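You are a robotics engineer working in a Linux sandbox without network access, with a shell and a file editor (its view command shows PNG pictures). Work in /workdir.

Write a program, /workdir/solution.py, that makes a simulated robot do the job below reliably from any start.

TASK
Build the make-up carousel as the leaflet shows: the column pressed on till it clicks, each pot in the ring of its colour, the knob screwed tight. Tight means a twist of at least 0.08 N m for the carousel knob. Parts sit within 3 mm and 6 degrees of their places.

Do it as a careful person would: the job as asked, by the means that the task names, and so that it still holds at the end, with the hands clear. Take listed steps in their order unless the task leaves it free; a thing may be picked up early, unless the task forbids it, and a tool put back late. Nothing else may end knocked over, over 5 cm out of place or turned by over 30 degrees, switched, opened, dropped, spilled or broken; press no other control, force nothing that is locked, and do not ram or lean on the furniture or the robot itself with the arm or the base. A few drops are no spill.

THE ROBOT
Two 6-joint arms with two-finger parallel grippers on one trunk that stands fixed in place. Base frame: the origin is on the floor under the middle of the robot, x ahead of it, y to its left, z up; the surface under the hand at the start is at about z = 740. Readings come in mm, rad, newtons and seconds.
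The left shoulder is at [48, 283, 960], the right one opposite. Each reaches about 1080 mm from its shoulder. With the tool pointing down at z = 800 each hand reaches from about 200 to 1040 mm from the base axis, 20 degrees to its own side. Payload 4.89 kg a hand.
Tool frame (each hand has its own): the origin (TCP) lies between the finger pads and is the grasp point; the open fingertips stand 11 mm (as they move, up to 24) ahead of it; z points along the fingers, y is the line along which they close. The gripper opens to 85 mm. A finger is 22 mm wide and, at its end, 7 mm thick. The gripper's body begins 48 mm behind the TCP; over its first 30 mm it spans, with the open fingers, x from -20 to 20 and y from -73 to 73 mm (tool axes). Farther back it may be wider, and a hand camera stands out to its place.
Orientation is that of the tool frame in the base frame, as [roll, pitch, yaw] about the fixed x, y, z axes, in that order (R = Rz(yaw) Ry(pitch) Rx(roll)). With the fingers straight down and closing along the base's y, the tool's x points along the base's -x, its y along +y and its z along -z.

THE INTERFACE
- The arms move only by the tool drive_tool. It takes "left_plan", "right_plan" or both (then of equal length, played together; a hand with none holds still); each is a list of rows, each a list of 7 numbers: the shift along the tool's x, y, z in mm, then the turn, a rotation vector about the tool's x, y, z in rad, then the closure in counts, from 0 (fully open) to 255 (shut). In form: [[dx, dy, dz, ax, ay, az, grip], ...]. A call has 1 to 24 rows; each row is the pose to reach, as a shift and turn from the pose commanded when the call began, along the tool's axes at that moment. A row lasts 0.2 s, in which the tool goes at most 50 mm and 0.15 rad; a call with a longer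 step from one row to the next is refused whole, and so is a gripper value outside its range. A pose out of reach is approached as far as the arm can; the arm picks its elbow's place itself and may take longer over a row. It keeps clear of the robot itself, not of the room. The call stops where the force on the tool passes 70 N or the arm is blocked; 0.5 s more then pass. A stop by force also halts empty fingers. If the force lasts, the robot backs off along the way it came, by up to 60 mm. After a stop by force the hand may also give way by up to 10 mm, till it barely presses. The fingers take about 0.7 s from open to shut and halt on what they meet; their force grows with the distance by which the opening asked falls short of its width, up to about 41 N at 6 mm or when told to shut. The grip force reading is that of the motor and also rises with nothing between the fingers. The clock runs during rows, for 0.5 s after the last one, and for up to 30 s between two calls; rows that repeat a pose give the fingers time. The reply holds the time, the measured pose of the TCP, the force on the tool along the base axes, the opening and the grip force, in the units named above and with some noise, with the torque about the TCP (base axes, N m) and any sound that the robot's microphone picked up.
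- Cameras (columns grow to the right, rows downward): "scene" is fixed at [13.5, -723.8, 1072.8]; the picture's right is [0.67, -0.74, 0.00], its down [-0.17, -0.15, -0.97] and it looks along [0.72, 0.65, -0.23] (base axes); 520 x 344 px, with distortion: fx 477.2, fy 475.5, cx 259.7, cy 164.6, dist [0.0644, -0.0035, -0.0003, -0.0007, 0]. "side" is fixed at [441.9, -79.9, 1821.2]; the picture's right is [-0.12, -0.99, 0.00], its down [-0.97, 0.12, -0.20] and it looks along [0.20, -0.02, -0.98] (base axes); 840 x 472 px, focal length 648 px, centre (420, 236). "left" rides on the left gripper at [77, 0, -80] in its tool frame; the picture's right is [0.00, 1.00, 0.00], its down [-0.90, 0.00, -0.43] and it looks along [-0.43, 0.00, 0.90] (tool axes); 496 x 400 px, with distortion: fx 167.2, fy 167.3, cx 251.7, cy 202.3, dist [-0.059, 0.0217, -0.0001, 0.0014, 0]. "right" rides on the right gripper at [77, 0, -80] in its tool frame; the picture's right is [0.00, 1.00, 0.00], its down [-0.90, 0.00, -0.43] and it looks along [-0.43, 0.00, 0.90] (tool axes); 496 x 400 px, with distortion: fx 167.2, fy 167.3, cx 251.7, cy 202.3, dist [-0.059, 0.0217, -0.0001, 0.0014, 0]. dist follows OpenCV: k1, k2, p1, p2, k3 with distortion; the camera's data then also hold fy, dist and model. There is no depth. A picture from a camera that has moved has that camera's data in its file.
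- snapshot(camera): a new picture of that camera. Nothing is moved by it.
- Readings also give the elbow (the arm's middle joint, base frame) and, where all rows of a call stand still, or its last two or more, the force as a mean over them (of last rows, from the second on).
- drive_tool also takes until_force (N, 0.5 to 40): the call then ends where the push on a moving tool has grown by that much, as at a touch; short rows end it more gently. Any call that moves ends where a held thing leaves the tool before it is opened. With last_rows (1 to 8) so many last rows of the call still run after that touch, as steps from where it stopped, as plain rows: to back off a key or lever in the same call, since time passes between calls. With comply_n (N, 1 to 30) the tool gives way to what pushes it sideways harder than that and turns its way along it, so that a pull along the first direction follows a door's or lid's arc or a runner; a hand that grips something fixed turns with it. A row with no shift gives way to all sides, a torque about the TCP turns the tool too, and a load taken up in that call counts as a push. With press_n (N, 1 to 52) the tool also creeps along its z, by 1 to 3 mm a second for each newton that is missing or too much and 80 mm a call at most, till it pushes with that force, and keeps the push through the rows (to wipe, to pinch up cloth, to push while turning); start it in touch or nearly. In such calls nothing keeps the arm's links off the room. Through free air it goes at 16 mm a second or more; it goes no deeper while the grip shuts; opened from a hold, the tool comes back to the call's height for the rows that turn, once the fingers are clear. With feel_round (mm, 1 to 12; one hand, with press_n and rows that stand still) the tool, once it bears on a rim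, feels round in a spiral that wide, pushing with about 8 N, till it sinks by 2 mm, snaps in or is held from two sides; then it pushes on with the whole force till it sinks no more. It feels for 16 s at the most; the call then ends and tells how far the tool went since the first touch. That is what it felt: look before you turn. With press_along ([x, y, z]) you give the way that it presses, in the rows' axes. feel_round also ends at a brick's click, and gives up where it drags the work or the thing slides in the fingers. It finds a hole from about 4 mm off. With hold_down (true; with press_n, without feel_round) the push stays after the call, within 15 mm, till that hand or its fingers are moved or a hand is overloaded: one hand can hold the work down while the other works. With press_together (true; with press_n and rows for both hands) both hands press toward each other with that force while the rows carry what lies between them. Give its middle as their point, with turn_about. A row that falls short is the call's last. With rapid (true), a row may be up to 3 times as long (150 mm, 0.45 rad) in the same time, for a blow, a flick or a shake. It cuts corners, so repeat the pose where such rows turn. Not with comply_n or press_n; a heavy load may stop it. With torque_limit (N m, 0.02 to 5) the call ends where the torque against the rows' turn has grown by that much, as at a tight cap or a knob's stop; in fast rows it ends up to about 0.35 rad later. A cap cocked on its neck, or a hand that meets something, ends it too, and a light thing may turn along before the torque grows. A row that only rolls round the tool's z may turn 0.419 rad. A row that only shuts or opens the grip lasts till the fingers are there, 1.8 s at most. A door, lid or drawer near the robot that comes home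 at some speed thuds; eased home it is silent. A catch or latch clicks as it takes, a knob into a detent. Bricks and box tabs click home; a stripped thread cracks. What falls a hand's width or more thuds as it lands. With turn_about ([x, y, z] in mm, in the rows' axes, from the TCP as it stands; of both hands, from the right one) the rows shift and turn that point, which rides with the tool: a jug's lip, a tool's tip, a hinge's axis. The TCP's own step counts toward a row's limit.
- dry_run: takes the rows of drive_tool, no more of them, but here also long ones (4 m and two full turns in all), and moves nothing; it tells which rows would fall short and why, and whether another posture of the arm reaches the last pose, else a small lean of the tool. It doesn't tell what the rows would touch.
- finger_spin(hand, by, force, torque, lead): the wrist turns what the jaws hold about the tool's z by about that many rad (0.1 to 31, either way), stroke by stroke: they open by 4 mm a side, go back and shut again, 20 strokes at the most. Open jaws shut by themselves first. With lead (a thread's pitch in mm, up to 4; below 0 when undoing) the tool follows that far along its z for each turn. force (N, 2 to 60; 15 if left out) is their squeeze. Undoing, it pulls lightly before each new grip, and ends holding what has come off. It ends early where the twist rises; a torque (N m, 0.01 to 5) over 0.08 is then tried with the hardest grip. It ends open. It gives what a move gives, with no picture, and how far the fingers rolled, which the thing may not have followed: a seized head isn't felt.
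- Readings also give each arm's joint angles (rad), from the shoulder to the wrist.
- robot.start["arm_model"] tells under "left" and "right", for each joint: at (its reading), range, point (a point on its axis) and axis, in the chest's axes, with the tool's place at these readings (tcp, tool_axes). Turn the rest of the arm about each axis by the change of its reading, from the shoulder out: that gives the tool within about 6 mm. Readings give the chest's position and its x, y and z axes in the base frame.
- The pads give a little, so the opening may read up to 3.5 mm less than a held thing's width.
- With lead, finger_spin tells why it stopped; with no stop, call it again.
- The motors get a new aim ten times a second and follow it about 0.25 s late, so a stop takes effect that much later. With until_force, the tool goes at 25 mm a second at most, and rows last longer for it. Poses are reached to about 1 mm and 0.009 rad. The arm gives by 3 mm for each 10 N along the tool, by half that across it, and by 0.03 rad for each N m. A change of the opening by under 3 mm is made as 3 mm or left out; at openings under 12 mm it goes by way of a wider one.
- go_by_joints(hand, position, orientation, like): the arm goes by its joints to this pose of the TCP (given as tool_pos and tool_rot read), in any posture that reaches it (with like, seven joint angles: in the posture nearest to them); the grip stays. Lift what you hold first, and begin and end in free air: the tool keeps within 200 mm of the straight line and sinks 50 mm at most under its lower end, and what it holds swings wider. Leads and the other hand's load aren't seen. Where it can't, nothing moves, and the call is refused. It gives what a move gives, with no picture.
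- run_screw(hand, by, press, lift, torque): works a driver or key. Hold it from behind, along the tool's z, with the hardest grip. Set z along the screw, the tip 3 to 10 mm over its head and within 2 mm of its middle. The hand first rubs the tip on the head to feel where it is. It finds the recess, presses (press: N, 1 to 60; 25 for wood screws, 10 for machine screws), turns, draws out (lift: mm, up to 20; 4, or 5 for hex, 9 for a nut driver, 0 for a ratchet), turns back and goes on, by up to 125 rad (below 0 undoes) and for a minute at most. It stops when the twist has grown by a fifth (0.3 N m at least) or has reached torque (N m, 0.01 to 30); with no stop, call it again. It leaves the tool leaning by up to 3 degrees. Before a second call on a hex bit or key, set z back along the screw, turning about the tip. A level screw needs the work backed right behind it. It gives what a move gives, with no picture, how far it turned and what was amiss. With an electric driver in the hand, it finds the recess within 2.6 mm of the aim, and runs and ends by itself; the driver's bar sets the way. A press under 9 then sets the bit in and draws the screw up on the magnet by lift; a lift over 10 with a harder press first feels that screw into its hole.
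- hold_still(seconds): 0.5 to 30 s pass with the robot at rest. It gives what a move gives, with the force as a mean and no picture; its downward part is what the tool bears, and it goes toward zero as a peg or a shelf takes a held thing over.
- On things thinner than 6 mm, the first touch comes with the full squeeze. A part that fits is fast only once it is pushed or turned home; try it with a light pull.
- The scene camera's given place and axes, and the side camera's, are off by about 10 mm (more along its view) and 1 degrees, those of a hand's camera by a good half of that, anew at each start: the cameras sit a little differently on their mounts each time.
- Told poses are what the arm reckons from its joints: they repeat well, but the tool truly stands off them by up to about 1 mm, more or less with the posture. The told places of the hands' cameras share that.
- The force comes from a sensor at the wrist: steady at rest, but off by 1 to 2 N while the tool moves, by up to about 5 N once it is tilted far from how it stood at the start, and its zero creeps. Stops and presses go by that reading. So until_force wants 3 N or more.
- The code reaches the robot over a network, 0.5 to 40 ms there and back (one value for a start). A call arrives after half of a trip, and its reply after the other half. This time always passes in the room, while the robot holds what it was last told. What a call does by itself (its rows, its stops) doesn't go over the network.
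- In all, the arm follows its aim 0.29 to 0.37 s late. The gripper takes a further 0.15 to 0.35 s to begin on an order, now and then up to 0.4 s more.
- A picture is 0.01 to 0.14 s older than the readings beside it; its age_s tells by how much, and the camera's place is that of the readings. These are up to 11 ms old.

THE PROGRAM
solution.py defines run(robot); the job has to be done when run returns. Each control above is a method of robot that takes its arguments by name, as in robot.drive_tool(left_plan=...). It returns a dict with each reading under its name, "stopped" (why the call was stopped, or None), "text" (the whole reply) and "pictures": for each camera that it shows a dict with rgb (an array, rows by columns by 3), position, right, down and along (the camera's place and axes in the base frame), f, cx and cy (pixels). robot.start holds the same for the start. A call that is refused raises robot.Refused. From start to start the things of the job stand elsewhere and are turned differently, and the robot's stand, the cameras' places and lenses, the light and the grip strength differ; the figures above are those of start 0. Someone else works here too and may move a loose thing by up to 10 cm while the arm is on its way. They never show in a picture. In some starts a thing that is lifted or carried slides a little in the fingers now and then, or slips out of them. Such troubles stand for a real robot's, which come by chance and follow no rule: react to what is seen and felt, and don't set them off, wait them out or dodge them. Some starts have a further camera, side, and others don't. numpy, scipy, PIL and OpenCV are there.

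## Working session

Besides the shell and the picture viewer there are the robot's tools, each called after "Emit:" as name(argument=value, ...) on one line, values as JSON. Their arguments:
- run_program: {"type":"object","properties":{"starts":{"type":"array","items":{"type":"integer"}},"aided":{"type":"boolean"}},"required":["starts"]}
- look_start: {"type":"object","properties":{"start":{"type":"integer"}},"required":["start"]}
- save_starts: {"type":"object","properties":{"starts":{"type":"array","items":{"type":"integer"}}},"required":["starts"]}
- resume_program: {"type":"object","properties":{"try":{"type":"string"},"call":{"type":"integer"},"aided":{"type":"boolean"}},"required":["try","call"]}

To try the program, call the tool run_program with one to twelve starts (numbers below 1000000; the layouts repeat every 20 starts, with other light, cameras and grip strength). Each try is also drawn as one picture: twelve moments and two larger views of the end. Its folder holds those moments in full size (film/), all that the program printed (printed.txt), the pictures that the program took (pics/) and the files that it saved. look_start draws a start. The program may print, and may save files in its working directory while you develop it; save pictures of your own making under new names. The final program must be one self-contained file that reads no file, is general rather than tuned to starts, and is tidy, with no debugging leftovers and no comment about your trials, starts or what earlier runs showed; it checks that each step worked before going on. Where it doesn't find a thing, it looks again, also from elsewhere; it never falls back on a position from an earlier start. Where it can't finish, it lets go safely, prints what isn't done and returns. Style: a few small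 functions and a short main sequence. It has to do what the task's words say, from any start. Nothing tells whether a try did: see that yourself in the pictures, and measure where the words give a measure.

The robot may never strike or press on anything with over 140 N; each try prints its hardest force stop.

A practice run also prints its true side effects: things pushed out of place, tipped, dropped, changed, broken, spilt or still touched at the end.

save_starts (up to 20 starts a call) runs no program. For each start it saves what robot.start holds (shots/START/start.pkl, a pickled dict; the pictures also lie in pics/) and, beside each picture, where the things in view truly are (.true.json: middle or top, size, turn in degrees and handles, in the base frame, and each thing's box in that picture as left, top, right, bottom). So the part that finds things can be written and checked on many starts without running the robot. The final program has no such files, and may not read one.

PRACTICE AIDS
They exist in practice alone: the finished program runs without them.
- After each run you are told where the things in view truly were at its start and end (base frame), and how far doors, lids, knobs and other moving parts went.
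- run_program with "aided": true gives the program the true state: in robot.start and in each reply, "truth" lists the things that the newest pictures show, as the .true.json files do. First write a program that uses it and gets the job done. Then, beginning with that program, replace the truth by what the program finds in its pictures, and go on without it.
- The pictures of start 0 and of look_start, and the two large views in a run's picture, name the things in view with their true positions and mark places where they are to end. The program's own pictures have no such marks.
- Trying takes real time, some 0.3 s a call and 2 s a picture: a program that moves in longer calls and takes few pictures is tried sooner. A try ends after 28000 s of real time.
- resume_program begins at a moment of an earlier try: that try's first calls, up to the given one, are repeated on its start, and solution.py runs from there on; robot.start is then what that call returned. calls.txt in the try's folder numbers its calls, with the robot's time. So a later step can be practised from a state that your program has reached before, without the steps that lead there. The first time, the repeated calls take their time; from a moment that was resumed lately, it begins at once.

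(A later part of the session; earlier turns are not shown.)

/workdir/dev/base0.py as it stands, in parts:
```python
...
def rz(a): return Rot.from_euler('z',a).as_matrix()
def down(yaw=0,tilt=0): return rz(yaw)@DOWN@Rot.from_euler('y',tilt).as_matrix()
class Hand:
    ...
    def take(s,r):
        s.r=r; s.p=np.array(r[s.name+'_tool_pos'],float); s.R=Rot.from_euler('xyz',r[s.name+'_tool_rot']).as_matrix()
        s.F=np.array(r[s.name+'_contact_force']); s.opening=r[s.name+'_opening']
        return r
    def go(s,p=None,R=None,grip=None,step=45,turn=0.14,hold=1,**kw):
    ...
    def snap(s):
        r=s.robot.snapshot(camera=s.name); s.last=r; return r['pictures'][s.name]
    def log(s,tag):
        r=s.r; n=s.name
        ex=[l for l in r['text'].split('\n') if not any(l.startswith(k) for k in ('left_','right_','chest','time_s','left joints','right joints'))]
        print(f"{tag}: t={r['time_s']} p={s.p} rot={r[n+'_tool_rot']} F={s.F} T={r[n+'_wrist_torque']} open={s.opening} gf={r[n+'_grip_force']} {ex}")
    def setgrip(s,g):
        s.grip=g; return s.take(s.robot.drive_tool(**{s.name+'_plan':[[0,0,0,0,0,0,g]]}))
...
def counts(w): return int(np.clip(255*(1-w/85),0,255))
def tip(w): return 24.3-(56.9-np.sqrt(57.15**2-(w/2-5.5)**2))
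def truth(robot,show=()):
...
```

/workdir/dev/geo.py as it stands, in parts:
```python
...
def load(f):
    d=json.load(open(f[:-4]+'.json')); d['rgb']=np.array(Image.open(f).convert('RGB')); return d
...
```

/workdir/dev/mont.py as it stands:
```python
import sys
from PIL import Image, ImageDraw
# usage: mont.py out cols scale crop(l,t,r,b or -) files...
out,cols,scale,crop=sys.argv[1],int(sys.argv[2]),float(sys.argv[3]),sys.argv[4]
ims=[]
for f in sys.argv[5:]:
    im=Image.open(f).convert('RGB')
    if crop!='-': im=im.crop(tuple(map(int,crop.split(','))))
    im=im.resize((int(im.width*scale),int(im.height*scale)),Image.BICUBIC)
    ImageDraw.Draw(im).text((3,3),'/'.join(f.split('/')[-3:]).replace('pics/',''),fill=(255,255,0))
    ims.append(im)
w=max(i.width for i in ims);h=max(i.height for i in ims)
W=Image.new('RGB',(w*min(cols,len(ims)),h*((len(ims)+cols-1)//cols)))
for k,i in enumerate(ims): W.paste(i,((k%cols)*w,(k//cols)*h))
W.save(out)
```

View /workdir/start0/pics/000_side.png

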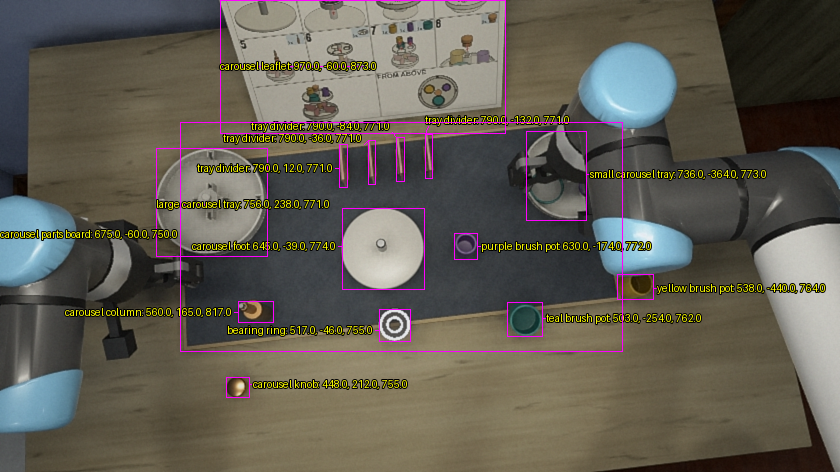

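```bash
cd /workdir; ls runs/010_start0 runs/010_start0/* | head -60; cat runs/010_start0/calls.txt | tail -20; cat runs/011_start0/printed.txt | cut -c1-400 | head -40
```

```text
runs/010_start0/calls.txt
runs/010_start0/film.png
runs/010_start0/printed.txt
runs/010_start0/solution.py

runs/010_start0:
calls.txt
film
film.png
pics
printed.txt
solution.py

runs/010_start0/film:
00_210s.png
01_222s.png
02_268s.png
03_320s.png
04_374s.png
05_394s.png
06_422s.png
07_422s.png
08_442s.png
09_461s.png
10_480s.png
11_480s.png

runs/010_start0/pics:
232_scene.json
232_scene.png
235_scene.json
235_scene.png
237_scene.json
237_scene.png
239_scene.json
239_scene.png
241_scene.json
241_scene.png
181 223.6 s drive_tool
182 223.6 s snapshot
183 225.3 s drive_tool
184 225.3 s snapshot
185 268.5 s finger_spin
186 268.5 s snapshot
187 320.3 s finger_spin
188 320.3 s snapshot
189 373.6 s finger_spin
190 375.5 s drive_tool
191 394.0 s finger_spin
192 394.0 s snapshot
193 422.3 s finger_spin
194 422.4 s snapshot
195 441.8 s finger_spin
196 441.8 s snapshot
197 461.2 s finger_spin
198 461.2 s snapshot
199 479.7 s finger_spin
200 479.8 s snapshot
centred: t=482.4 p=[645.3 -38.9 975.7] rot=[3.14, 0.002, 1.145] F=[ 0.5 -0.3  0.7] T=[0.03, 0.08, 0.01] open=47.6 gf=0.2 []
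near: t=488.0 p=[525.2 -72.2 861.3] rot=[3.136, 0.899, -2.883] F=[ 0.8  1.6 -0.5] T=[-0.12, 0.02, -0.14] open=30.8 gf=0.1 []
in: t=490.9 p=[563.1 -61.9 830.6] rot=[3.136, 0.899, -2.883] F=[ 1.2  2.  -1.2] T=[-0.13, 0.0, -0.2] open=30.8 gf=0.1 []
spin: t=505.1 p=[645.2 -40.  976. ] rot=[3.138, 0.002, 0.829] F=[ 0.2 -0.1  0.4] T=[0.0, 0.03, 0.03] open=47.3 gf=0.0 ['fingers rolled: 0.175', 'strokes: 2', 'stopped: the twist at the wrist rose to the torque asked for']
   holder: t=505.1 p=[563.1 -61.8 830.6] rot=[3.136, 0.899, -2.883] F=[ 1.  2. -1.] T=[-0.13, -0.02, -0.2] open=11.5 gf=0.1 ['fingers rolled: 0.175', 'strokes: 2', 'stopped: the twist at the wrist rose to the torque asked for']
['stopped', 'text', 'time_s', 'left_tool_pos', 'left_tool_rot', 'left_contact_force', 'left_mean force', 'left_wrist_torque', 'left_opening', 'left_grip_force', 'left_joint angles', 'left_elbow', 'right_tool_pos', 'right_tool_rot', 'right_contact_force', 'right_mean force', 'right_wrist_torque', 'right_opening', 'right_grip_force', 'right_joint angles', 'right_elbow', 'chest position', 'chest axes
   TRUTH knob {'centre': [646.0, -39.0, 954.0], 'yaw': 134.0, 'tilt': 0, 'foot_top_z': [938.0, 969.0]}
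   TRUTH column {'centre': [646.0, -39.0, 881.0], 'yaw': -77.0, 'tilt': 0, 'foot_top_z': [812.0, 950.0]}
   TRUTH small tray {'centre': [646.0, -40.0, 912.0], 'yaw': -143.0, 'tilt': 0, 'foot_top_z': [887.0, 937.0]}
   TRUTH foot {'centre': [646.0, -39.0, 774.0], 'yaw': 16.0, 'tilt': 0, 'foot_top_z': [748.0, 800.0]}
spin: t=517.6 p=[645.1 -40.3 976.2] rot=[3.138, 0.002, 0.766] F=[-0.9  0.2  0.6] T=[-0.03, -0.1, 0.01] open=47.6 gf=0.0 ['fingers rolled: 0.017', 'strokes: 2', 'stopped: the twist at the wrist rose to the torque asked for']
   holder: t=517.6 p=[563.1 -61.8 830.6] rot=[3.136, 0.899, -2.883] F=[ 2.   2.1 -1.5] T=[-0.13, 0.03, -0.19] open=11.5 gf=0.0 ['fingers rolled: 0.017', 'strokes: 2', 'stopped: the twist at the wrist rose to the torque asked for']
['stopped', 'text', 'time_s', 'left_tool_pos', 'left_tool_rot', 'left_contact_force', 'left_mean force', 'left_wrist_torque', 'left_opening', 'left_grip_force', 'left_joint angles', 'left_elbow', 'right_tool_pos', 'right_tool_rot', 'right_contact_force', 'right_mean force', 'right_wrist_torque', 'right_opening', 'right_grip_force', 'right_joint angles', 'right_elbow', 'chest position', 'chest axes
   TRUTH knob {'centre': [646.0, -40.0, 954.0], 'yaw': 131.0, 'tilt': 0, 'foot_top_z': [938.0, 969.0]}
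   TRUTH column {'centre': [646.0, -40.0, 881.0], 'yaw': -81.0, 'tilt': 0, 'foot_top_z': [812.0, 950.0]}
   TRUTH small tray {'centre': [646.0, -40.0, 912.0], 'yaw': -146.0, 'tilt': 0, 'foot_top_z': [887.0, 937.0]}
   TRUTH foot {'centre': [645.0, -39.0, 774.0], 'yaw': 16.0, 'tilt': 0, 'foot_top_z': [748.0, 800.0]}
spin: t=530.4 p=[645.1 -39.9 976.4] rot=[3.138, 0.004, 0.637] F=[ 0.7 -1.6  0. ] T=[0.22, 0.12, 0.02] open=47.6 gf=0.0 ['fingers rolled: 0.017', 'strokes: 2', 'stopped: the twist at the wrist rose to the torque asked for']
   holder: t=530.4 p=[563.1 -61.8 830.6] rot=[3.136, 0.899, -2.883] F=[ 1.8  2.  -1.5] T=[-0.12, 0.03, -0.19] open=11.5 gf=0.1 ['fingers rolled: 0.017', 'strokes: 2', 'stopped: the twist at the wrist rose to the torque asked for']
['stopped', 'text', 'time_s', 'left_tool_pos', 'left_tool_rot', 'left_contact_force', 'left_mean force', 'left_wrist_torque', 'left_opening', 'left_grip_force', 'left_joint angles', 'left_elbow', 'right_tool_pos', 'right_tool_rot', 'right_contact_force', 'right_mean force', 'right_wrist_torque', 'right_opening', 'right_grip_force', 'right_joint angles', 'right_elbow', 'chest position', 'chest axes
   TRUTH knob {'centre': [645.0, -40.0, 954.0], 'yaw': 128.0, 'tilt': 0, 'foot_top_z': [938.0, 969.0]}
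   TRUTH column {'centre': [645.0, -40.0, 881.0], 'yaw': -84.0, 'tilt': 0, 'foot_top_z': [812.0, 950.0]}
   TRUTH small tray {'centre': [645.0, -40.0, 912.0], 'yaw': -148.0, 'tilt': 0, 'foot_top_z': [887.0, 937.0]}
   TRUTH foot {'centre': [646.0, -39.0, 774.0], 'yaw': 16.0, 'tilt': 0, 'foot_top_z': [748.0, 800.0]}
```

```bash
cd /workdir; python -c "
import pickle,numpy as np
for s in (0,7):
    st=pickle.load(open(f'shots/{s}/start.pkl','rb'))
    for h in ('left','right'):
        m=st['arm_model'][h]
        print(h)
        for k,v in m.items():
            if isinstance(v,list) and isinstance(v[0],dict):
                for j in v: print('   ',j)
            else: print('  ',k,v)
    print(st['chest position'],st['chest axes'])
print(st.keys())
for s in range(20):
    st=pickle.load(open(f'shots/{s}/start.pkl','rb'))
    print(s,st['left_tool_pos'],st['right_tool_pos'],st['chest position'],list(st['pictures']))
"
```

```text
left
   at [0.08849, 0.1679, 0.0, 1.7469, 1.91498, 1.5708, 0.08901]
   range [[-2.96706, 2.96706], [-1.65806, 1.95477], [0.0, 0.0], [0.03491, 2.86234], [-1.15192, 4.76475], [-2.96706, 2.96706], [-3.05433, 3.05433]]
   point [[60.0, 420.0, 0.0], [47.8, 282.5, 0.0], [47.8, 282.5, 0.0], [130.1, 406.7, 419.0], [497.7, 374.1, 286.8], [486.5, 247.6, 286.8], [586.1, 238.8, 186.8]]
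   axis [[0.0, 0.0, -1.0], [0.0884, 0.9961, 0.0], [0.0, 0.0, 0.0], [0.0884, 0.9961, 0.0], [-0.0884, -0.9961, 0.0], [0.9961, -0.0884, 0.0002], [-0.0002, 0.0, 1.0]]
   slides [False, False, False, False, False, False, False]
   tcp [586.1, 238.8, 44.8]
   tool_axes [[-1.0, -0.0005, -0.0002], [-0.0005, 1.0, 0.0], [0.0002, 0.0, -1.0]]
right
   at [-0.00349, 0.29496, 0.0, 1.56521, 1.86, 1.57132, -0.00279]
   range [[-2.96706, 2.96706], [-1.65806, 1.95477], [0.0, 0.0], [0.03491, 2.86234], [-1.15192, 4.76475], [-2.96706, 2.96706], [-3.05433, 3.05433]]
   point [[60.0, -420.0, 0.0], [60.5, -282.0, 0.0], [60.5, -282.0, 0.0], [183.6, -413.4, 406.6], [559.3, -414.7, 294.8], [559.7, -287.7, 294.8], [659.7, -288.1, 194.8]]
   axis [[0.0, 0.0, 1.0], [0.0034, 1.0, 0.0], [0.0, 0.0, 0.0], [0.0034, 1.0, 0.0], [-0.0034, -1.0, 0.0], [-1.0, 0.0034, 0.0001], [-0.0001, -0.0006, -1.0]]
   slides [False, False, False, False, False, False, False]
   tcp [659.7, -288.2, 52.7]
   tool_axes [[-1.0, 0.0006, 0.0001], [0.0006, 1.0, -0.0006], [-0.0001, -0.0006, -1.0]]
[0.1, -0.0, 960.1] [[1.0, 0.0, 0.0], [0.0, 1.0, 0.0], [0.0, 0.0, 1.0]]
left
   at [0.3379, 0.19652, 0.0, 1.57307, 1.77029, 1.57097, 0.33912]
   range [[-2.96706, 2.96706], [-1.65806, 1.95477], [0.0, 0.0], [0.03491, 2.86234], [-1.15192, 4.76475], [-2.96706, 2.96706], [-3.05433, 3.05433]]
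   point [[60.0, 420.0, 0.0], [14.2, 289.8, 0.0], [14.2, 289.8, 0.0], [136.0, 385.9, 416.8], [498.5, 258.5, 339.4], [456.4, 138.6, 339.4], [550.8, 105.5, 239.4]]
   axis [[0.0, 0.0, -1.0], [0.3316, 0.9434, 0.0], [0.0, 0.0, 0.0], [0.3316, 0.9434, 0.0], [-0.3316, -0.9434, 0.0], [0.9434, -0.3316, 0.0006], [-0.0006, 0.0, 1.0]]
   slides [False, False, False, False, False, False, False]
   tcp [550.9, 105.5, 97.4]
   tool_axes [[-1.0, -0.0012, -0.0006], [-0.0012, 1.0, 0.0], [0.0006, 0.0, -1.0]]
right
   at [-0.31608, 0.13998, 0.0, 1.67272, 1.8134, 1.5701, -0.31556]
   range [[-2.96706, 2.96706], [-1.65806, 1.95477], [0.0, 0.0], [0.03491, 2.86234], [-1.15192, 4.76475], [-2.96706, 2.96706], [-3.05433, 3.05433]]
   point [[60.0, -420.0, 0.0], [102.9, -288.8, 0.0], [102.9, -288.8, 0.0], [118.5, -431.8, 420.8], [480.3, -550.1, 327.0], [519.7, -429.4, 327.0], [614.9, -460.4, 227.0]]
   axis [[0.0, 0.0, 1.0], [0.3108, 0.9505, 0.0], [0.0, 0.0, 0.0], [0.3108, 0.9505, 0.0], [-0.3108, -0.9505, 0.0], [-0.9505, 0.3108, -0.0007], [0.0009, 0.0004, -1.0]]
   slides [False, False, False, False, False, False, False]
   tcp [615.0, -460.3, 85.0]
   tool_axes [[-1.0, 0.0004, -0.0009], [0.0004, 1.0, 0.0004], [0.0009, 0.0004, -1.0]]
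[-0.1, 0.1, 960.1] [[1.0, 0.0004, 0.0], [-0.0004, 1.0, 0.0], [0.0, 0.0, 1.0]]
dict_keys(['stopped', 'text', 'time_s', 'left_tool_pos', 'left_tool_rot', 'left_contact_force', 'left_wrist_torque', 'left_opening', 'left_grip_force', 'left_joint angles', 'left_elbow', 'right_tool_pos', 'right_tool_rot', 'right_contact_force', 'right_wrist_torque', 'right_opening', 'right_grip_force', 'right_joint angles', 'right_elbow', 'chest position', 'chest axes', 'pictures', 'arm_model'])
0 [586.1, 238.8, 1004.7] [659.6, -288.2, 1012.7] [0.1, -0.0, 960.1] ['scene', 'right', 'left', 'side']
1 [641.6, 139.4, 1043.0] [541.1, -318.6, 1096.6] [-0.0, 0.2, 960.0] ['scene', 'right', 'left', 'side']
2 [553.3, 89.2, 1023.7] [515.7, -378.5, 1016.6] [-0.1, 0.1, 960.0] ['scene', 'right', 'left', 'side']
3 [587.1, 121.9, 1014.0] [579.8, -371.0, 1016.4] [0.0, -0.1, 960.0] ['scene', 'right', 'left', 'side']
4 [667.4, 236.0, 995.1] [604.4, -321.8, 1050.8] [-0.1, -0.1, 960.0] ['scene', 'right', 'left', 'side']
5 [541.9, 143.7, 1047.7] [640.1, -358.5, 1025.9] [-0.0, 0.2, 960.0] ['scene', 'right', 'left', 'side']
6 [567.1, 261.9, 1029.0] [581.0, -280.7, 1038.7] [-0.2, -0.1, 959.9] ['scene', 'right', 'left', 'side']
7 [550.8, 105.6, 1057.4] [615.2, -460.2, 1045.0] [-0.1, 0.1, 960.1] ['scene', 'right', 'left', 'side']
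8 [596.0, 282.5, 1056.4] [543.6, -137.0, 1001.2] [-0.3, -0.3, 960.0] ['scene', 'right', 'left', 'side']
9 [529.8, 182.0, 1014.6] [542.5, -284.9, 1028.7] [0.0, 0.0, 959.8] ['scene', 'right', 'left', 'side']
10 [570.7, 235.8, 1083.0] [569.2, -231.9, 1014.3] [-0.2, 0.2, 959.9] ['scene', 'right', 'left', 'side']
11 [517.6, 215.1, 1080.1] [619.6, -339.3, 1001.4] [0.0, -0.0, 959.9] ['scene', 'right', 'left', 'side']
12 [599.6, 224.8, 1057.8] [682.3, -313.3, 1051.7] [-0.1, -0.2, 960.2] ['scene', 'right', 'left', 'side']
13 [544.1, 243.8, 1067.3] [680.6, -410.2, 1007.9] [0.1, 0.1, 960.0] ['scene', 'right', 'left', 'side']
14 [535.2, 166.7, 1003.3] [548.4, -323.2, 1041.0] [-0.0, 0.1, 959.9] ['scene', 'right', 'left', 'side']
15 [571.8, 257.1, 1037.0] [496.3, -262.0, 1093.4] [0.0, 0.0, 960.1] ['scene', 'right', 'left', 'side']
16 [551.0, 105.4, 1043.2] [494.6, -391.7, 1040.4] [-0.1, 0.0, 960.2] ['scene', 'right', 'left', 'side']
17 [575.0, 163.0, 1027.0] [563.1, -287.9, 1097.5] [0.1, -0.1, 960.1] ['scene', 'right', 'left', 'side']
18 [623.3, 256.4, 1000.6] [638.7, -314.4, 990.1] [-0.0, -0.1, 960.0] ['scene', 'right', 'left', 'side']
19 [617.2, 98.1, 1009.8] [634.5, -363.1, 1091.5] [-0.1, -0.1, 959.8] ['scene', 'right', 'left', 'side']
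```

```bash
cd /workdir; cat runs/012_start0/printed.txt | cut -c1-300; tail -30 runs/011_start0/solution.py; sed -n '/def run/,$p' runs/007_start0/solution.py;  sed -n '/def run/,$p' runs/008_start0/solution.py
```

```text
grip: t=495.6 p=[645.  -39.4 975.8] rot=[3.14, 0.002, 1.145] F=[ 0.4 -0.2 -0.2] T=[0.05, 0.12, 0.0] open=31.9 gf=41.3 []
0 [0.08, -0.03, 0.02] [1.18, 2.04, -1.2] -1.539 [152.0, -73.0, -139.0, -77.0] [812.0, 950.0] []
1 [0.06, -0.09, 0.05] [1.18, 2.08, -1.16] -1.562 [150.0, -74.0, -140.0, -78.0] [812.0, 950.0] []
2 [0.01, 0.12, 0.09] [1.01, 3.01, -1.14] -1.588 [149.0, -75.0, -141.0, -79.0] [812.0, 950.0] []
3 [-0.06, 0.08, 0.08] [0.98, 3.16, -1.04] -1.613 [147.0, -76.0, -142.0, -79.0] [812.0, 950.0] []
4 [-0.02, -0.01, 0.08] [0.97, 3.15, -1.07] -1.637 [146.0, -77.0, -142.0, -79.0] [812.0, 950.0] []
5 [-0.03, 0.09, 0.1] [1.0, 3.18, -1.07] -1.663 [145.0, -78.0, -143.0, -79.0] [812.0, 950.0] []
6 [-0.05, 0.06, 0.09] [1.04, 3.24, -1.06] -1.689 [143.0, -79.0, -144.0, -79.0] [812.0, 950.0] []
7 [0.05, 0.01, 0.08] [0.99, 3.2, -1.07] -1.709 [142.0, -79.0, -145.0, -79.0] [812.0, 950.0] []
8 [0.05, 0.04, 0.06] [0.99, 3.21, -1.03] -1.733 [140.0, -80.0, -146.0, -79.0] [812.0, 950.0] []
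9 [0.01, 0.06, 0.07] [0.98, 3.23, -1.05] -1.758 [139.0, -81.0, -147.0, -79.0] [812.0, 950.0] []
10 [0.11, -0.08, 0.08] [0.97, 3.26, -1.09] -1.784 [138.0, -82.0, -148.0, -79.0] [812.0, 950.0] []
11 [0.0, -0.08, 0.08] [0.97, 3.27, -1.06] -1.808 [136.0, -83.0, -148.0, -79.0] [812.0, 950.0] []
12 [0.1, 0.06, 0.09] [0.95, 3.27, -1.06] -1.834 [135.0, -84.0, -150.0, -79.0] [812.0, 950.0] []
13 [0.0, 0.16, 0.07] [0.92, 3.29, -1.08] -1.859 [133.0, -85.0, -151.0, -79.0] [812.0, 950.0] []
14 [-0.06, 0.09, 0.06] [0.96, 3.26, -1.08] -1.883 [132.0, -86.0, -152.0, -79.0] [812.0, 950.0] []
15 [0.09, 0.06, 0.08] [1.26, 3.18, -0.79] -1.908 [130.0, -87.0, -152.0, -79.0] [812.0, 950.0] []
16 [0.06, -0.02, 0.08] [1.22, 3.09, -0.95] -1.932 [129.0, -88.0, -153.0, -79.0] [812.0, 950.0] []
17 [-0.04, 0.09, 0.08] [1.1, 3.22, -1.03] -1.96 [127.0, -89.0, -154.0, -79.0] [812.0, 950.0] []
18 [-0.11, 0.09, 0.07] [1.33, 3.16, -0.71] -1.986 [126.0, -89.0, -155.0, -79.0] [812.0, 950.0] []
19 [-0.02, -0.03, 0.09] [1.25, 3.2, -0.87] -2.009 [125.0, -90.0, -156.0, -79.0] [812.0, 950.0] []
20 [0.05, 0.03, 0.08] [1.12, 3.19, -1.04] -2.035 [123.0, -91.0, -157.0, -79.0] [812.0, 950.0] []
21 [0.12, 0.01, 0.07] [1.12, 3.16, -1.06] -2.061 [122.0, -93.0, -158.0, -79.0] [812.0, 950.0] []
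open: t=524.8 p=[645.2 -39.6 975.8] rot=[3.14, 0.003, 0.597] F=[ 0.3 -0.6  0.2] T=[0.07, 0.06, -0.01] open=50.4 gf=0.0 []
   TRUTH knob {'centre': [646.0, -40.0, 954.0], 'yaw': 122.0, 'tilt': 0, 'foot_top_z': [938.0, 969.0]}
   TRUTH column {'centre': [646.0, -40.0, 881.0], 'yaw': -92.0, 'tilt': 0, 'foot_top_z': [812.0, 950.0]}
   TRUTH large tray {'centre': [646.0, -40.0, 801.0], 'yaw': -79.0, 'tilt': 0, 'foot_top_z': [778.0, 824.0]}
    def still(s,n=3,**kw):
        return s.take(s.robot.drive_tool(**{s.name+'_plan':[[0,0,0,0,0,0,s.grip]]*n},**kw))
    def over(s,xy,R,z=950):
        if s.p[2]<z-3: s.go([*s.cp[:2],z],hold=0)
        s.go([*xy,z],R)
def counts(w): return int(np.clip(255*(1-w/85),0,255))
def tip(w): return 24.3-(56.9-np.sqrt(57.15**2-(w/2-5.5)**2))
def truth(robot,show=()):
    T={}
    for c in ('scene',):
        for t in robot.snapshot(camera=c)['truth']:
            T.setdefault(t['name'].replace('carousel ','').replace(' brush pot',''),[]).append(t)
    for k in show:
        for t in T.get(k,[]): print('   TRUTH',k,{a:b for a,b in t.items() if a not in('name','size')})
    return T
def run(robot):
    L,Rr=Hand(robot,'left'),Hand(robot,'right')
    h=L
    foot=np.array([645.4,-39.3])
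    h.go((*foot,938+14+tip(32)),down(-2),hold=2); h.log('centred')
    a=np.radians(195); e=np.array([np.cos(a),np.sin(a),0]); R=down(a-np.pi,-0.9)
    c=np.array([645.4,-40.,815])
    p=c+66*e-R[:,2]*24
    Rr.go(p-R[:,2]*120+[0,0,30],R); Rr.setgrip(counts(30)); Rr.go(p-R[:,2]*50); Rr.log('near'); Rr.snap()
    Rr.go(p,until_force=5,step=5); Rr.log('in'); Rr.setgrip(counts(12)); Rr.snap()
    for i,t in enumerate((0.15,0.15,0.25)):
        h.take(robot.finger_spin(hand='left',by=4,force=20,torque=t,lead=1.25)); h.log('spin'); Rr.take(h.r); Rr.log('   holder'); print(list(h.r))
        T=truth(robot,['knob','column','small tray','foot'])
    Rr.setgrip(counts(30)); Rr.go(p-R[:,2]*100)
    h.sync(); h.go(h.cp+[0,0,60])
def run(robot):
    L,Rr=Hand(robot,'left'),Hand(robot,'right')
    h=L
    foot=np.array([645,-39.])
    for i,(y,a) in enumerate(((12,-4),(-36,86),(-84,176),(-132,-94))):
        h.over((790,y),down(),880); 
        if i==0: h.setgrip(0); h.snap()
        h.setgrip(counts(25))
        h.go((790,y,794-18+tip(4)),hold=2)
        h.setgrip(255); h.log('grip')
        h.go((790,y,890),hold=3); h.log('lift'); h.snap()
        T=truth(robot)
        y0=T['large tray'][0]['yaw']+90; a=np.radians(a+y0+4)
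        yaw=(a+np.pi/2)%np.pi-np.pi/2
        q=foot+53*np.array([np.cos(a),np.sin(a)])
        h.over(q,down(yaw),890)
        h.go((*q,802+4+28+tip(4)),hold=3); h.log('above'); h.snap()
        h.go((*q,775+28+tip(4)),until_force=4,step=3); h.log('down')
        h.setgrip(counts(20))
        h.over(q,down(yaw),890)
        truth(robot,['large tray','tray divider'])
    h.setgrip(0); h.snap()
    # column
    h.over((560,165),down(),960); h.setgrip(counts(45))
    h.go((560,165,748+76+tip(14)),hold=2); h.setgrip(255); h.log('grip')
    h.go((560,165,950),hold=3); h.log('lift'); h.snap()
    h.over(foot,down(),950)
    h.go((*foot,828+76+tip(14)),hold=3); h.log('above'); h.snap()
    h.go((*foot,808+76+tip(14)),until_force=4,step=3); h.log('down')
    truth(robot,['column'])
    for f in (10,20,30,40,50):
        h.still(10,press_n=f); h.log(f'press {f}'); h.sync()
        truth(robot,['column'])
        if 'click' in h.r['text']: break
    print(list(h.r))
    h.setgrip(counts(45)); h.log('open')
    h.over(foot,down(),1010); h.setgrip(0); h.snap()
    truth(robot,['column','large tray','foot'])
    h.over((560,400),down(),1010)
def run(robot):
    L,Rr=Hand(robot,'left'),Hand(robot,'right')
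    h=Rr
    foot=np.array([645.7,-40.5])
    h.over((736,-365),down(),900); h.setgrip(counts(45))
    h.go((736,-365,748+26+tip(28)),hold=2); h.setgrip(255); h.log('grip')
    h.go((736,-365,1020),hold=3); h.log('lift'); h.snap()
    h.over(foot,down(),1020)
    h.go((*foot,953+26+tip(28)),hold=3); h.log('above'); h.snap()
    h.go((*foot,880+26+tip(28)),until_force=5,step=4); h.log('down')
    T=truth(robot,['small tray'])
    h.setgrip(counts(45)); h.over(foot,down(),1010); h.setgrip(0); h.snap()
    T=truth(robot,['small tray','column'])
    h.over(foot+[60,0],down(),1000); h.snap()
    h.over(foot+[-30,0],down(0.8),1000); h.snap()
    h.over((600,-400),down(),1010)
    h=L
    h.over((448,212),down(),900); h.setgrip(counts(50))
    h.go((448,212,740+14+tip(32)),hold=2); h.setgrip(255); h.log('grip')
    h.go((448,212,1020),hold=3); h.log('lift'); h.snap()
    foot=np.array([645.7,-39.7])
    h.over(foot,down(),1020)
    h.go((*foot,953+14+tip(32)),hold=3); h.log('above'); h.snap()
    h.go((*foot,930+14+tip(32)),until_force=4,step=2); h.log('down')
    T=truth(robot,['knob'])
    for i in range(3):
        h.take(robot.finger_spin(hand='left',by=12,force=20,torque=0.15,lead=2)); h.log('spin')
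        T=truth(robot,['knob','column','large tray','small tray'])
```

```bash
cd /workdir; cat > dev/kin.py <<'EOF'
import numpy as np
from scipy.spatial.transform import Rotation as Rot
class Arm:
    def __init__(s,start,name):
        m=start['arm_model'][name]; s.m={k:np.array(v,float) for k,v in m.items()}
        s.c=np.array(start['chest position']); s.A=np.array(start['chest axes']).T
    def fk(s,q):
        m=s.m; R=np.eye(3); t=np.zeros(3); P=[];Ax=[]
        for i in range(7):
            P.append(R@m['point'][i]+t); Ax.append(R@m['axis'][i])
            Ri=Rot.from_rotvec(m['axis'][i]*(q[i]-m['at'][i])).as_matrix()
            t=t+R@(m['point'][i]-Ri@m['point'][i]); R=R@Ri
        return s.A@(R@m['tcp']+t)+s.c, s.A@R@m['tool_axes'].T, np.array(P)@s.A.T+s.c, np.array(Ax)@s.A.T
    def ik(s,p,R,q):
        q=np.array(q,float)
        for _ in range(60):
            pp,RR,P,Ax=s.fk(q)
            e=np.r_[p-pp,200*Rot.from_matrix(R@RR.T).as_rotvec()]
            if np.linalg.norm(e)<0.1: break
            J=np.c_[np.cross(Ax,pp-P),200*Ax].T
            dq=J.T@np.linalg.solve(J@J.T+100*np.eye(6),e)
            q=np.clip(q+dq*min(1,0.4/abs(dq).max()),*s.m['range'].T)
        return q,np.linalg.norm(e)
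EOF
python - <<'EOF'
import sys; sys.path.insert(0,'dev')
from kin import *
import pickle
np.set_printoptions(precision=2,suppress=True)
st=pickle.load(open('shots/0/start.pkl','rb'))
def level(az):
    z=np.array([np.cos(az),np.sin(az),0]); x=np.array([0,0,1.]); return np.c_[x,np.cross(z,x),z]
for h in ('right','left'):
  a=Arm(st,h)
  print(a.fk(st[h+'_joint angles'])[:2])
  for c in ((645,-39),(480,-100),(744,-168),(573,58)):
    for az in (0,30,60):
        az=np.radians(az)*(1 if h=='right' else -1)
        q,e=a.ik(np.array([*c,857.]),level(az),[0,0.3,0,2.0,0.7,-1.57,0])
        print(h,c,round(np.degrees(az)),q,round(e,1),a.fk(q)[2][3:].ravel().round())
EOF
```

```text
(array([ 659.7 , -287.83, 1012.5 ]), array([[-1., -0.,  0.],
       [-0.,  1., -0.],
       [-0., -0., -1.]]))
right (645, -39) 0 [ 0.57  0.71  0.    1.84  0.98 -2.14  0.  ] 0.0 [ 289. -264. 1283.  472. -146.  957.  403.  -39.  957.  503.  -39.  857.]
right (645, -39) 30 [ 0.31  0.63  0.    2.02  1.08 -1.36  0.  ] 0.1 [ 298. -337. 1303.  474. -281.  957.  435. -160.  957.  522. -110.  857.]
right (645, -39) 60 [ 0.08  0.68  0.    1.9   1.01 -0.6   0.  ] 0.0 [ 327. -392. 1290.  534. -375.  957.  524. -249.  957.  574. -162.  857.]
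right (480, -100) 0 [ 0.69  0.53  0.    2.29  1.24 -2.26  0.  ] 0.0 [ 220. -279. 1328.  319. -198.  957.  238. -100.  957.  338. -100.  857.]
right (480, -100) 30 [ 0.28  0.45  0.    2.51  1.39 -1.32  0.  ] 0.0 [ 237. -363. 1342.  305. -343.  957.  270. -221.  957.  357. -171.  857.]
right (480, -100) 60 [-0.08  0.48  0.    2.42  1.33 -0.44  0.  ] 0.0 [ 255. -429. 1338.  349. -436.  957.  359. -310.  957.  409. -223.  857.]
right (744, -168) 0 [ 0.25  0.7   0.    1.86  0.99 -1.82  0.  ] 0.0 [ 325. -345. 1284.  534. -291.  957.  502. -168.  957.  602. -168.  857.]
right (744, -168) 30 [-0.01  0.68  0.    1.91  1.02 -1.04  0.  ] 0.1 [ 327. -415. 1290.  533. -416.  957.  534. -289.  957.  621. -239.  857.]
right (744, -168) 60 [-0.16  0.79  0.    1.67  0.89 -0.36  0.  ] 0.0 [ 358. -462. 1261.  602. -503.  957.  623. -378.  957.  673. -291.  857.]
right (573, 58) 0 [ 0.81  0.76  0.    1.72  0.91 -2.38 -0.  ] 0.0 [ 258. -203. 1267.  423.  -30.  957.  331.   58.  957.  431.   58.  857.]
right (573, 58) 30 [ 0.58  0.65  0.    1.98  1.06 -1.62  0.  ] 0.0 [ 272. -274. 1299.  433. -170.  957.  363.  -63.  957.  450.  -13.  857.]
right (573, 58) 60 [ 0.31  0.66  0.    1.96  1.05 -0.84  0.  ] 0.0 [ 305. -333. 1296.  491. -272.  957.  452. -152.  957.  502.  -65.  857.]
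(array([ 586.08,  238.58, 1004.8 ]), array([[-1.,  0.,  0.],
       [ 0.,  1.,  0.],
       [-0.,  0., -1.]]))
left (645, -39) 0 [ 0.69  0.8   0.    1.64  0.87 -2.26 -0.  ] 0.0 [ 290.  220. 1257.  484.   59.  957.  403.  -39.  957.  503.  -39.  857.]
left (645, -39) -30 [ 0.46  0.7   0.    1.87  0.99 -1.51 -0.  ] 0.0 [ 301.  291. 1286.  492.  196.  957.  435.   82.  957.  522.   32.  857.]
left (645, -39) -60 [ 0.24  0.73  0.    1.8   0.96 -0.76  0.  ] 0.0 [ 334.  347. 1277.  554.  294.  957.  524.  171.  957.  574.   84.  857.]
left (480, -100) 0 [ 0.99  0.76  0.    1.72  0.91 -2.57 -0.  ] 0.0 [ 214.  170. 1267.  344.  -31.  957.  238. -100.  957.  338. -100.  857.]
left (480, -100) -30 [ 0.78  0.63  0.    2.03  1.09 -1.83 -0.  ] 0.0 [ 232.  239. 1304.  360.  111.  957.  270.   21.  957.  357.  -29.  857.]
left (480, -100) -60 [ 0.49  0.6   0.    2.09  1.12 -1.01 -0.  ] 0.0 [ 269.  301. 1311.  419.  222.  957.  359.  110.  957.  409.   23.  857.]
left (744, -168) 0 [ 0.74  1.11  0.    0.97  0.51 -2.31 -0.  ] 0.0 [ 336.  157. 1148.  588.  -74.  957.  502. -168.  957.  602. -168.  857.]
left (744, -168) -30 [ 0.57  0.96  0.    1.29  0.68 -1.62 -0.  ] 0.0 [ 348.  225. 1204.  603.   60.  957.  534.  -47.  957.  621.  -97.  857.]
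left (744, -168) -60 [ 0.39  0.98  0.    1.24  0.65 -0.92  0.  ] 0.1 [ 384.  278. 1196.  672.  159.  957.  623.   42.  957.  673.  -45.  857.]
left (573, 58) 0 [ 0.63  0.63  0.    2.03  1.09 -2.2  -0.  ] 0.0 [ 258.  268. 1304.  406.  161.  957.  331.   58.  957.  431.   58.  857.]
left (573, 58) -30 [ 0.32  0.55  0.    2.22  1.2  -1.37 -0.  ] 0.0 [ 269.  344. 1323.  403.  300.  957.  363.  179.  957.  450.  129.  857.]
left (573, 58) -60 [ 0.05  0.59  0.    2.13  1.14 -0.57  0.  ] 0.0 [ 295.  402. 1314.  458.  394.  957.  452.  268.  957.  502.  181.  857.]
```

```bash
cd /workdir; cat dev/base0.py dev/kin.py > solution.py; cat >> solution.py <<'EOF'
def level(az):
    z=np.array([np.cos(az),np.sin(az),0]); x=np.array([0,0,1.]); return np.c_[x,np.cross(z,x),z]
def run(robot):
    L,Rr=Hand(robot,'left'),Hand(robot,'right')
    h=L
    foot=np.array([645.4,-39.3])
    h.go((*foot,938+14+tip(32)),down(-2),hold=2); h.log('centred')
    R=level(np.radians(30)); c=np.array([645.4,-40.5,858])
    p=c-R[:,2]*(10)
    Rr.go((480,-300,1000))
    pre=p-R[:,2]*150+[0,0,60]
    Rr.take(robot.go_by_joints(hand='right',position=list(pre),orientation=list(Rot.from_matrix(R).as_euler('xyz')),like=[0.3,0.6,0,2.2,1.2,-1.36,0])); Rr.log('joints'); Rr.cp,Rr.cR=pre,R
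    print(Rr.r['right_joint angles'])
    Rr.setgrip(counts(50))
    Rr.go(p-R[:,2]*110,hold=2); Rr.log('near'); Rr.snap()
    Rr.go(p,until_force=5,step=5); Rr.log('in'); Rr.setgrip(255); Rr.log('grip'); Rr.snap()
    robot.snapshot(camera='scene')
    h.setgrip(255); h.take(robot.hold_still(seconds=1)); h.log('grip')
    for i in range(16):
        h.go(R=h.cR@rz(0.04),hold=2)
        T=truth(robot)
        print(i,h.r['left_wrist_torque'],h.r['right_wrist_torque'],h.r['left_joint angles'][-1],[T[k][0]['yaw'] for k in('knob','column','small tray','large tray')],T['column'][0]['foot_top_z'],[l for l in h.r['text'].split('\n') if 'heard' in l])
        if abs(h.r['left_wrist_torque'][2])>0.3: break
    h.setgrip(counts(50)); h.log('open')
    Rr.setgrip(counts(50)); Rr.go(p-R[:,2]*120); h.go(h.cp+[0,0,60])
    T=truth(robot,['knob','column','large tray'])
EOF
```

```text
(no output)
```

Emit:
resume_program(try="runs/010_start0", call=199, aided=true)

```text
start 0: the program ran to its end; ended at 513 s after 29 calls; force stops 0; side effects: none; picture: runs/013_start0/film.png
truly, at the start (base frame, mm): carousel foot middle [645.0, -39.0, 774.0], turned 16.0 degrees; bearing ring middle [517.0, -46.0, 755.0], turned -87.0 degrees; large carousel tray middle [756.0, 238.0, 771.0], turned -94.0 degrees; tray divider middle [790.0, 12.0, 771.0], turned 0.0 degrees; tray divider middle [790.0, -36.0, 771.0], turned 0.0 degrees; tray divider middle [790.0, -84.0, 771.0], turned 0.0 degrees; tray divider middle [790.0, -132.0, 771.0], turned 0.0 degrees; small carousel tray middle [736.0, -364.0, 773.0], turned -156.0 degrees; teal brush pot middle [503.0, -254.0, 762.0], turned 121.0 degrees; purple brush pot middle [630.0, -174.0, 772.0], turned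 -93.0 degrees; yellow brush pot middle [538.0, -440.0, 764.0], turned 99.0 degrees; carousel column middle [560.0, 165.0, 817.0], turned -90.0 degrees; carousel knob middle [448.0, 212.0, 755.0], turned 122.0 degrees; carousel parts board middle [675.0, -60.0, 750.0], turned -90.0 degrees; carousel leaflet middle [970.0, -60.0, 873.0], turned -90.0 degrees
truly, at the end (base frame, mm): carousel foot middle [646.0, -39.0, 774.0], turned 16.0 degrees; large carousel tray middle [646.0, -40.0, 801.0], turned -75.0 degrees; tray divider middle [697.0, -27.0, 805.0], turned 15.0 degrees; tray divider middle [632.0, 11.0, 805.0], turned 105.0 degrees; tray divider middle [595.0, -54.0, 805.0], turned 15.0 degrees; tray divider middle [659.0, -92.0, 805.0], turned 105.0 degrees; small carousel tray middle [646.0, -40.0, 912.0], turned -137.0 degrees; teal brush pot middle [502.0, -254.0, 762.0], turned 121.0 degrees; purple brush pot middle [630.0, -174.0, 772.0], turned -93.0 degrees; yellow brush pot middle [538.0, -440.0, 764.0], turned 99.0 degrees; carousel column middle [646.0, -40.0, 881.0], turned -72.0 degrees; carousel knob middle [646.0, -40.0, 954.0], turned 140.0 degrees; carousel parts board middle [675.0, -60.0, 750.0], turned -90.0 degrees; carousel leaflet middle [970.0, -60.0, 873.0], turned -90.0 degrees
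centred: t=482.4 p=[645.3 -38.9 975.7] rot=[3.14, 0.002, 1.145] F=[ 0.5 -0.3  0.7] T=[0.03, 0.08, 0.01] open=47.6 gf=0.2 []
<frozen runpy>:88: UserWarning: Gimbal lock detected. Setting third angle to zero since it is not possible to uniquely determine all angles.
joints: t=487.9 p=[ 506.7 -120.6  918. ] rot=[-0.422, -1.567, -2.195] F=[ 1.   2.3 -1. ] T=[0.08, -0.12, -0.24] open=85.1 gf=0.0 []
[0.176, 0.237, 0.0, 2.471, 1.143, -1.222, 0.003]
near: t=490.7 p=[ 541.5 -100.2  857.5] rot=[-3.095, -1.569, 0.478] F=[ 1.2  2.8 -1.6] T=[0.12, -0.19, -0.29] open=50.1 gf=0.1 []
in: t=496.0 p=[637.1 -45.5 857.9] rot=[0.089, -1.571, -2.707] F=[ 0.4  2.3 -1.9] T=[0.15, -0.23, -0.3] open=50.1 gf=0.0 []
grip: t=497.4 p=[636.9 -45.3 858. ] rot=[-0.305, -1.57, -2.311] F=[-0.2  3.5 -1.3] T=[0.12, -0.18, -0.28] open=27.2 gf=40.6 []
grip: t=500.5 p=[645.6 -39.6 976.1] rot=[3.138, 0.002, 1.143] F=[ 2.4 -1.3  0.7] T=[0.01, 0.13, 0.01] open=31.9 gf=40.8 []
0 [0.12, 0.01, 0.1] [0.12, -0.26, -0.36] -1.548 [151.0, -72.0, -137.0, -76.0] [812.0, 950.0] []
1 [0.04, 0.18, 0.14] [0.09, -0.23, -0.35] -1.588 [149.0, -72.0, -137.0, -76.0] [812.0, 950.0] []
2 [0.0, 0.03, 0.14] [0.1, -0.2, -0.4] -1.63 [146.0, -72.0, -137.0, -76.0] [812.0, 950.0] []
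3 [0.0, 0.06, 0.15] [0.06, -0.28, -0.41] -1.667 [144.0, -72.0, -137.0, -76.0] [812.0, 950.0] []
4 [-0.11, 0.04, 0.15] [0.08, -0.26, -0.39] -1.709 [142.0, -72.0, -137.0, -76.0] [812.0, 950.0] []
5 [0.06, 0.17, 0.37] [0.15, -0.13, -0.59] -1.745 [140.0, -72.0, -138.0, -76.0] [812.0, 950.0] []
open: t=509.3 p=[645.  -38.8 976. ] rot=[3.14, 0.003, 0.904] F=[ 0.1 -1.1  0.7] T=[0.15, 0.03, 0.02] open=50.4 gf=0.1 []
   TRUTH knob {'centre': [646.0, -40.0, 954.0], 'yaw': 140.0, 'tilt': 0, 'foot_top_z': [938.0, 969.0]}
   TRUTH column {'centre': [646.0, -40.0, 881.0], 'yaw': -72.0, 'tilt': 0, 'foot_top_z': [812.0, 950.0]}
   TRUTH large tray {'centre': [646.0, -40.0, 801.0], 'yaw': -75.0, 'tilt': 0, 'foot_top_z': [778.0, 824.0]}
```

```bash
cd /workdir; ls runs/013_start0/pics; python dev/mont.py v.png 2 1.4 - runs/013_start0/pics/*right.png $(ls runs/013_start0/pics/*scene.png | head -1)
```

```text
251_right.json
251_right.png
254_right.json
254_right.png
255_scene.json
255_scene.png
259_scene.json
259_scene.png
261_scene.json
261_scene.png
263_scene.json
263_scene.png
265_scene.json
265_scene.png
267_scene.json
267_scene.png
269_scene.json
269_scene.png
274_scene.json
274_scene.png
```

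View /workdir/v.png

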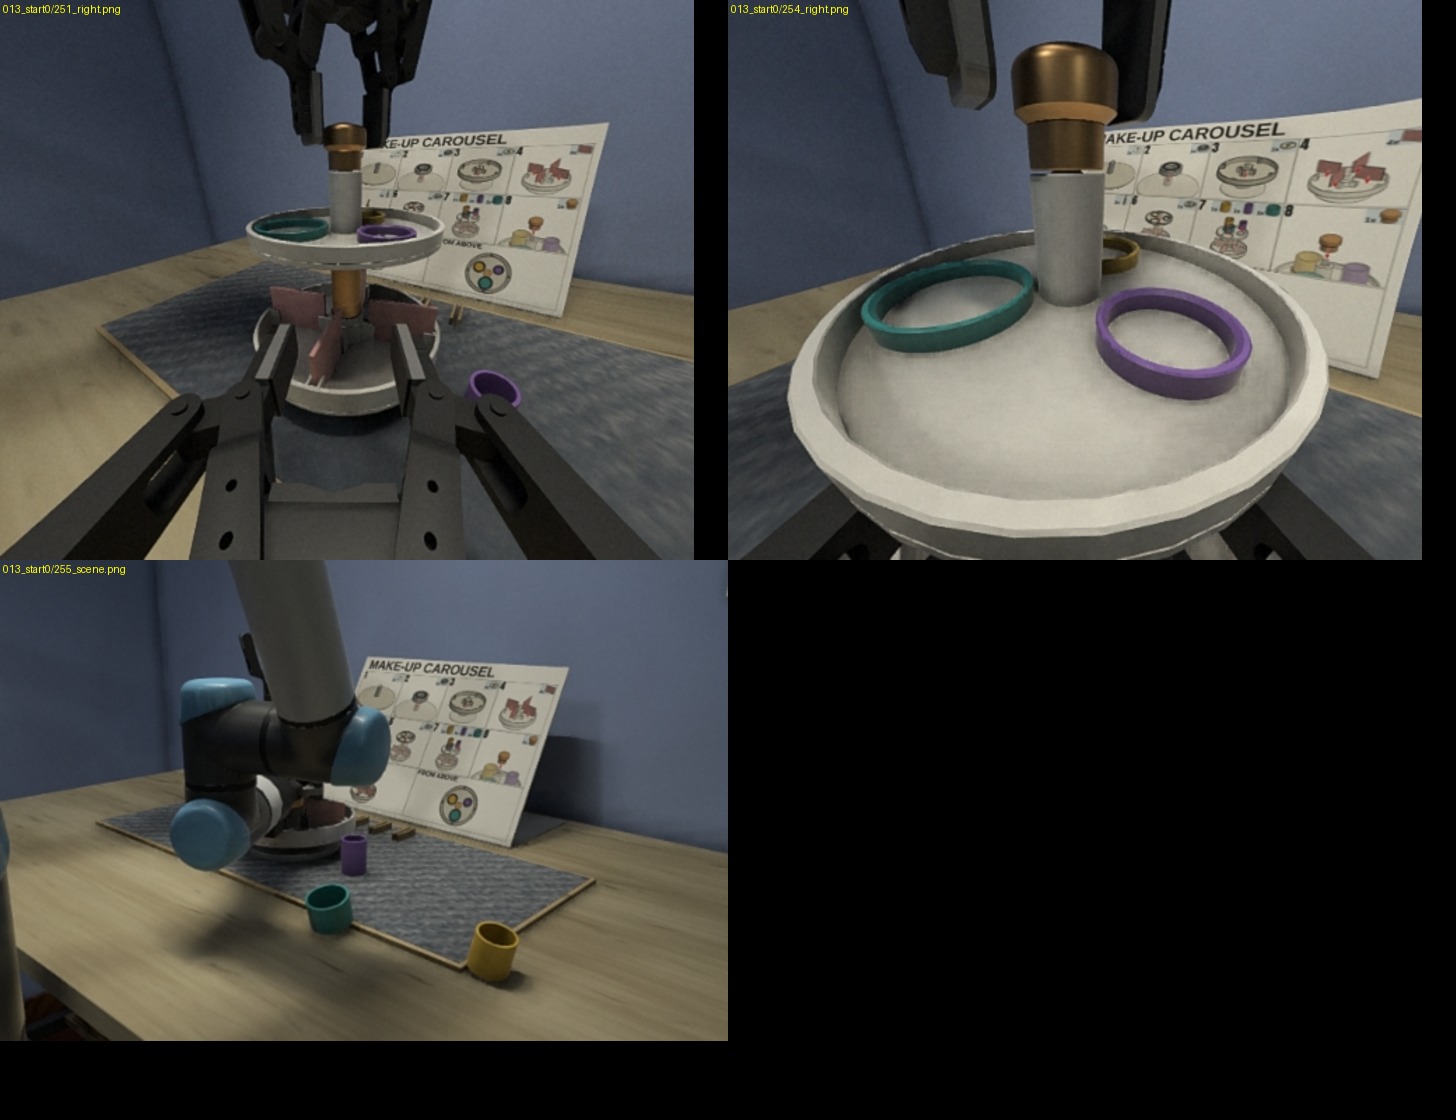

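```bash
cd /workdir; python dev/mont.py v.png 5 0.75 - $(for s in $(seq 0 19); do echo shots/$s/pics/000_right.png; done); python - <<'EOF'
import json,collections
S=collections.defaultdict(set)
for s in range(20):
    for c in ['scene','side']:
        for th in json.load(open(f'/workdir/shots/{s}/pics/000_{c}.true.json'))['things']:
            S[th['name']].add(tuple(th['size']))
for k,v in S.items(): print(k,v)
EOF
```

```text
carousel foot {(136.0, 136.0, 52.0)}
bearing ring {(50.0, 50.0, 14.0)}
large carousel tray {(180.0, 180.0, 46.0)}
tray divider {(62.0, 4.0, 46.0)}
small carousel tray {(156.0, 156.0, 50.0)}
teal brush pot {(50.0, 50.0, 34.0)}
purple brush pot {(34.0, 34.0, 48.0)}
yellow brush pot {(42.0, 42.0, 40.0)}
carousel column {(28.0, 28.0, 138.0)}
carousel knob {(32.0, 32.0, 31.0)}
carousel parts board {(720.0, 320.0, 20.0)}
carousel leaflet {(420.0, 193.0, 265.0)}
```

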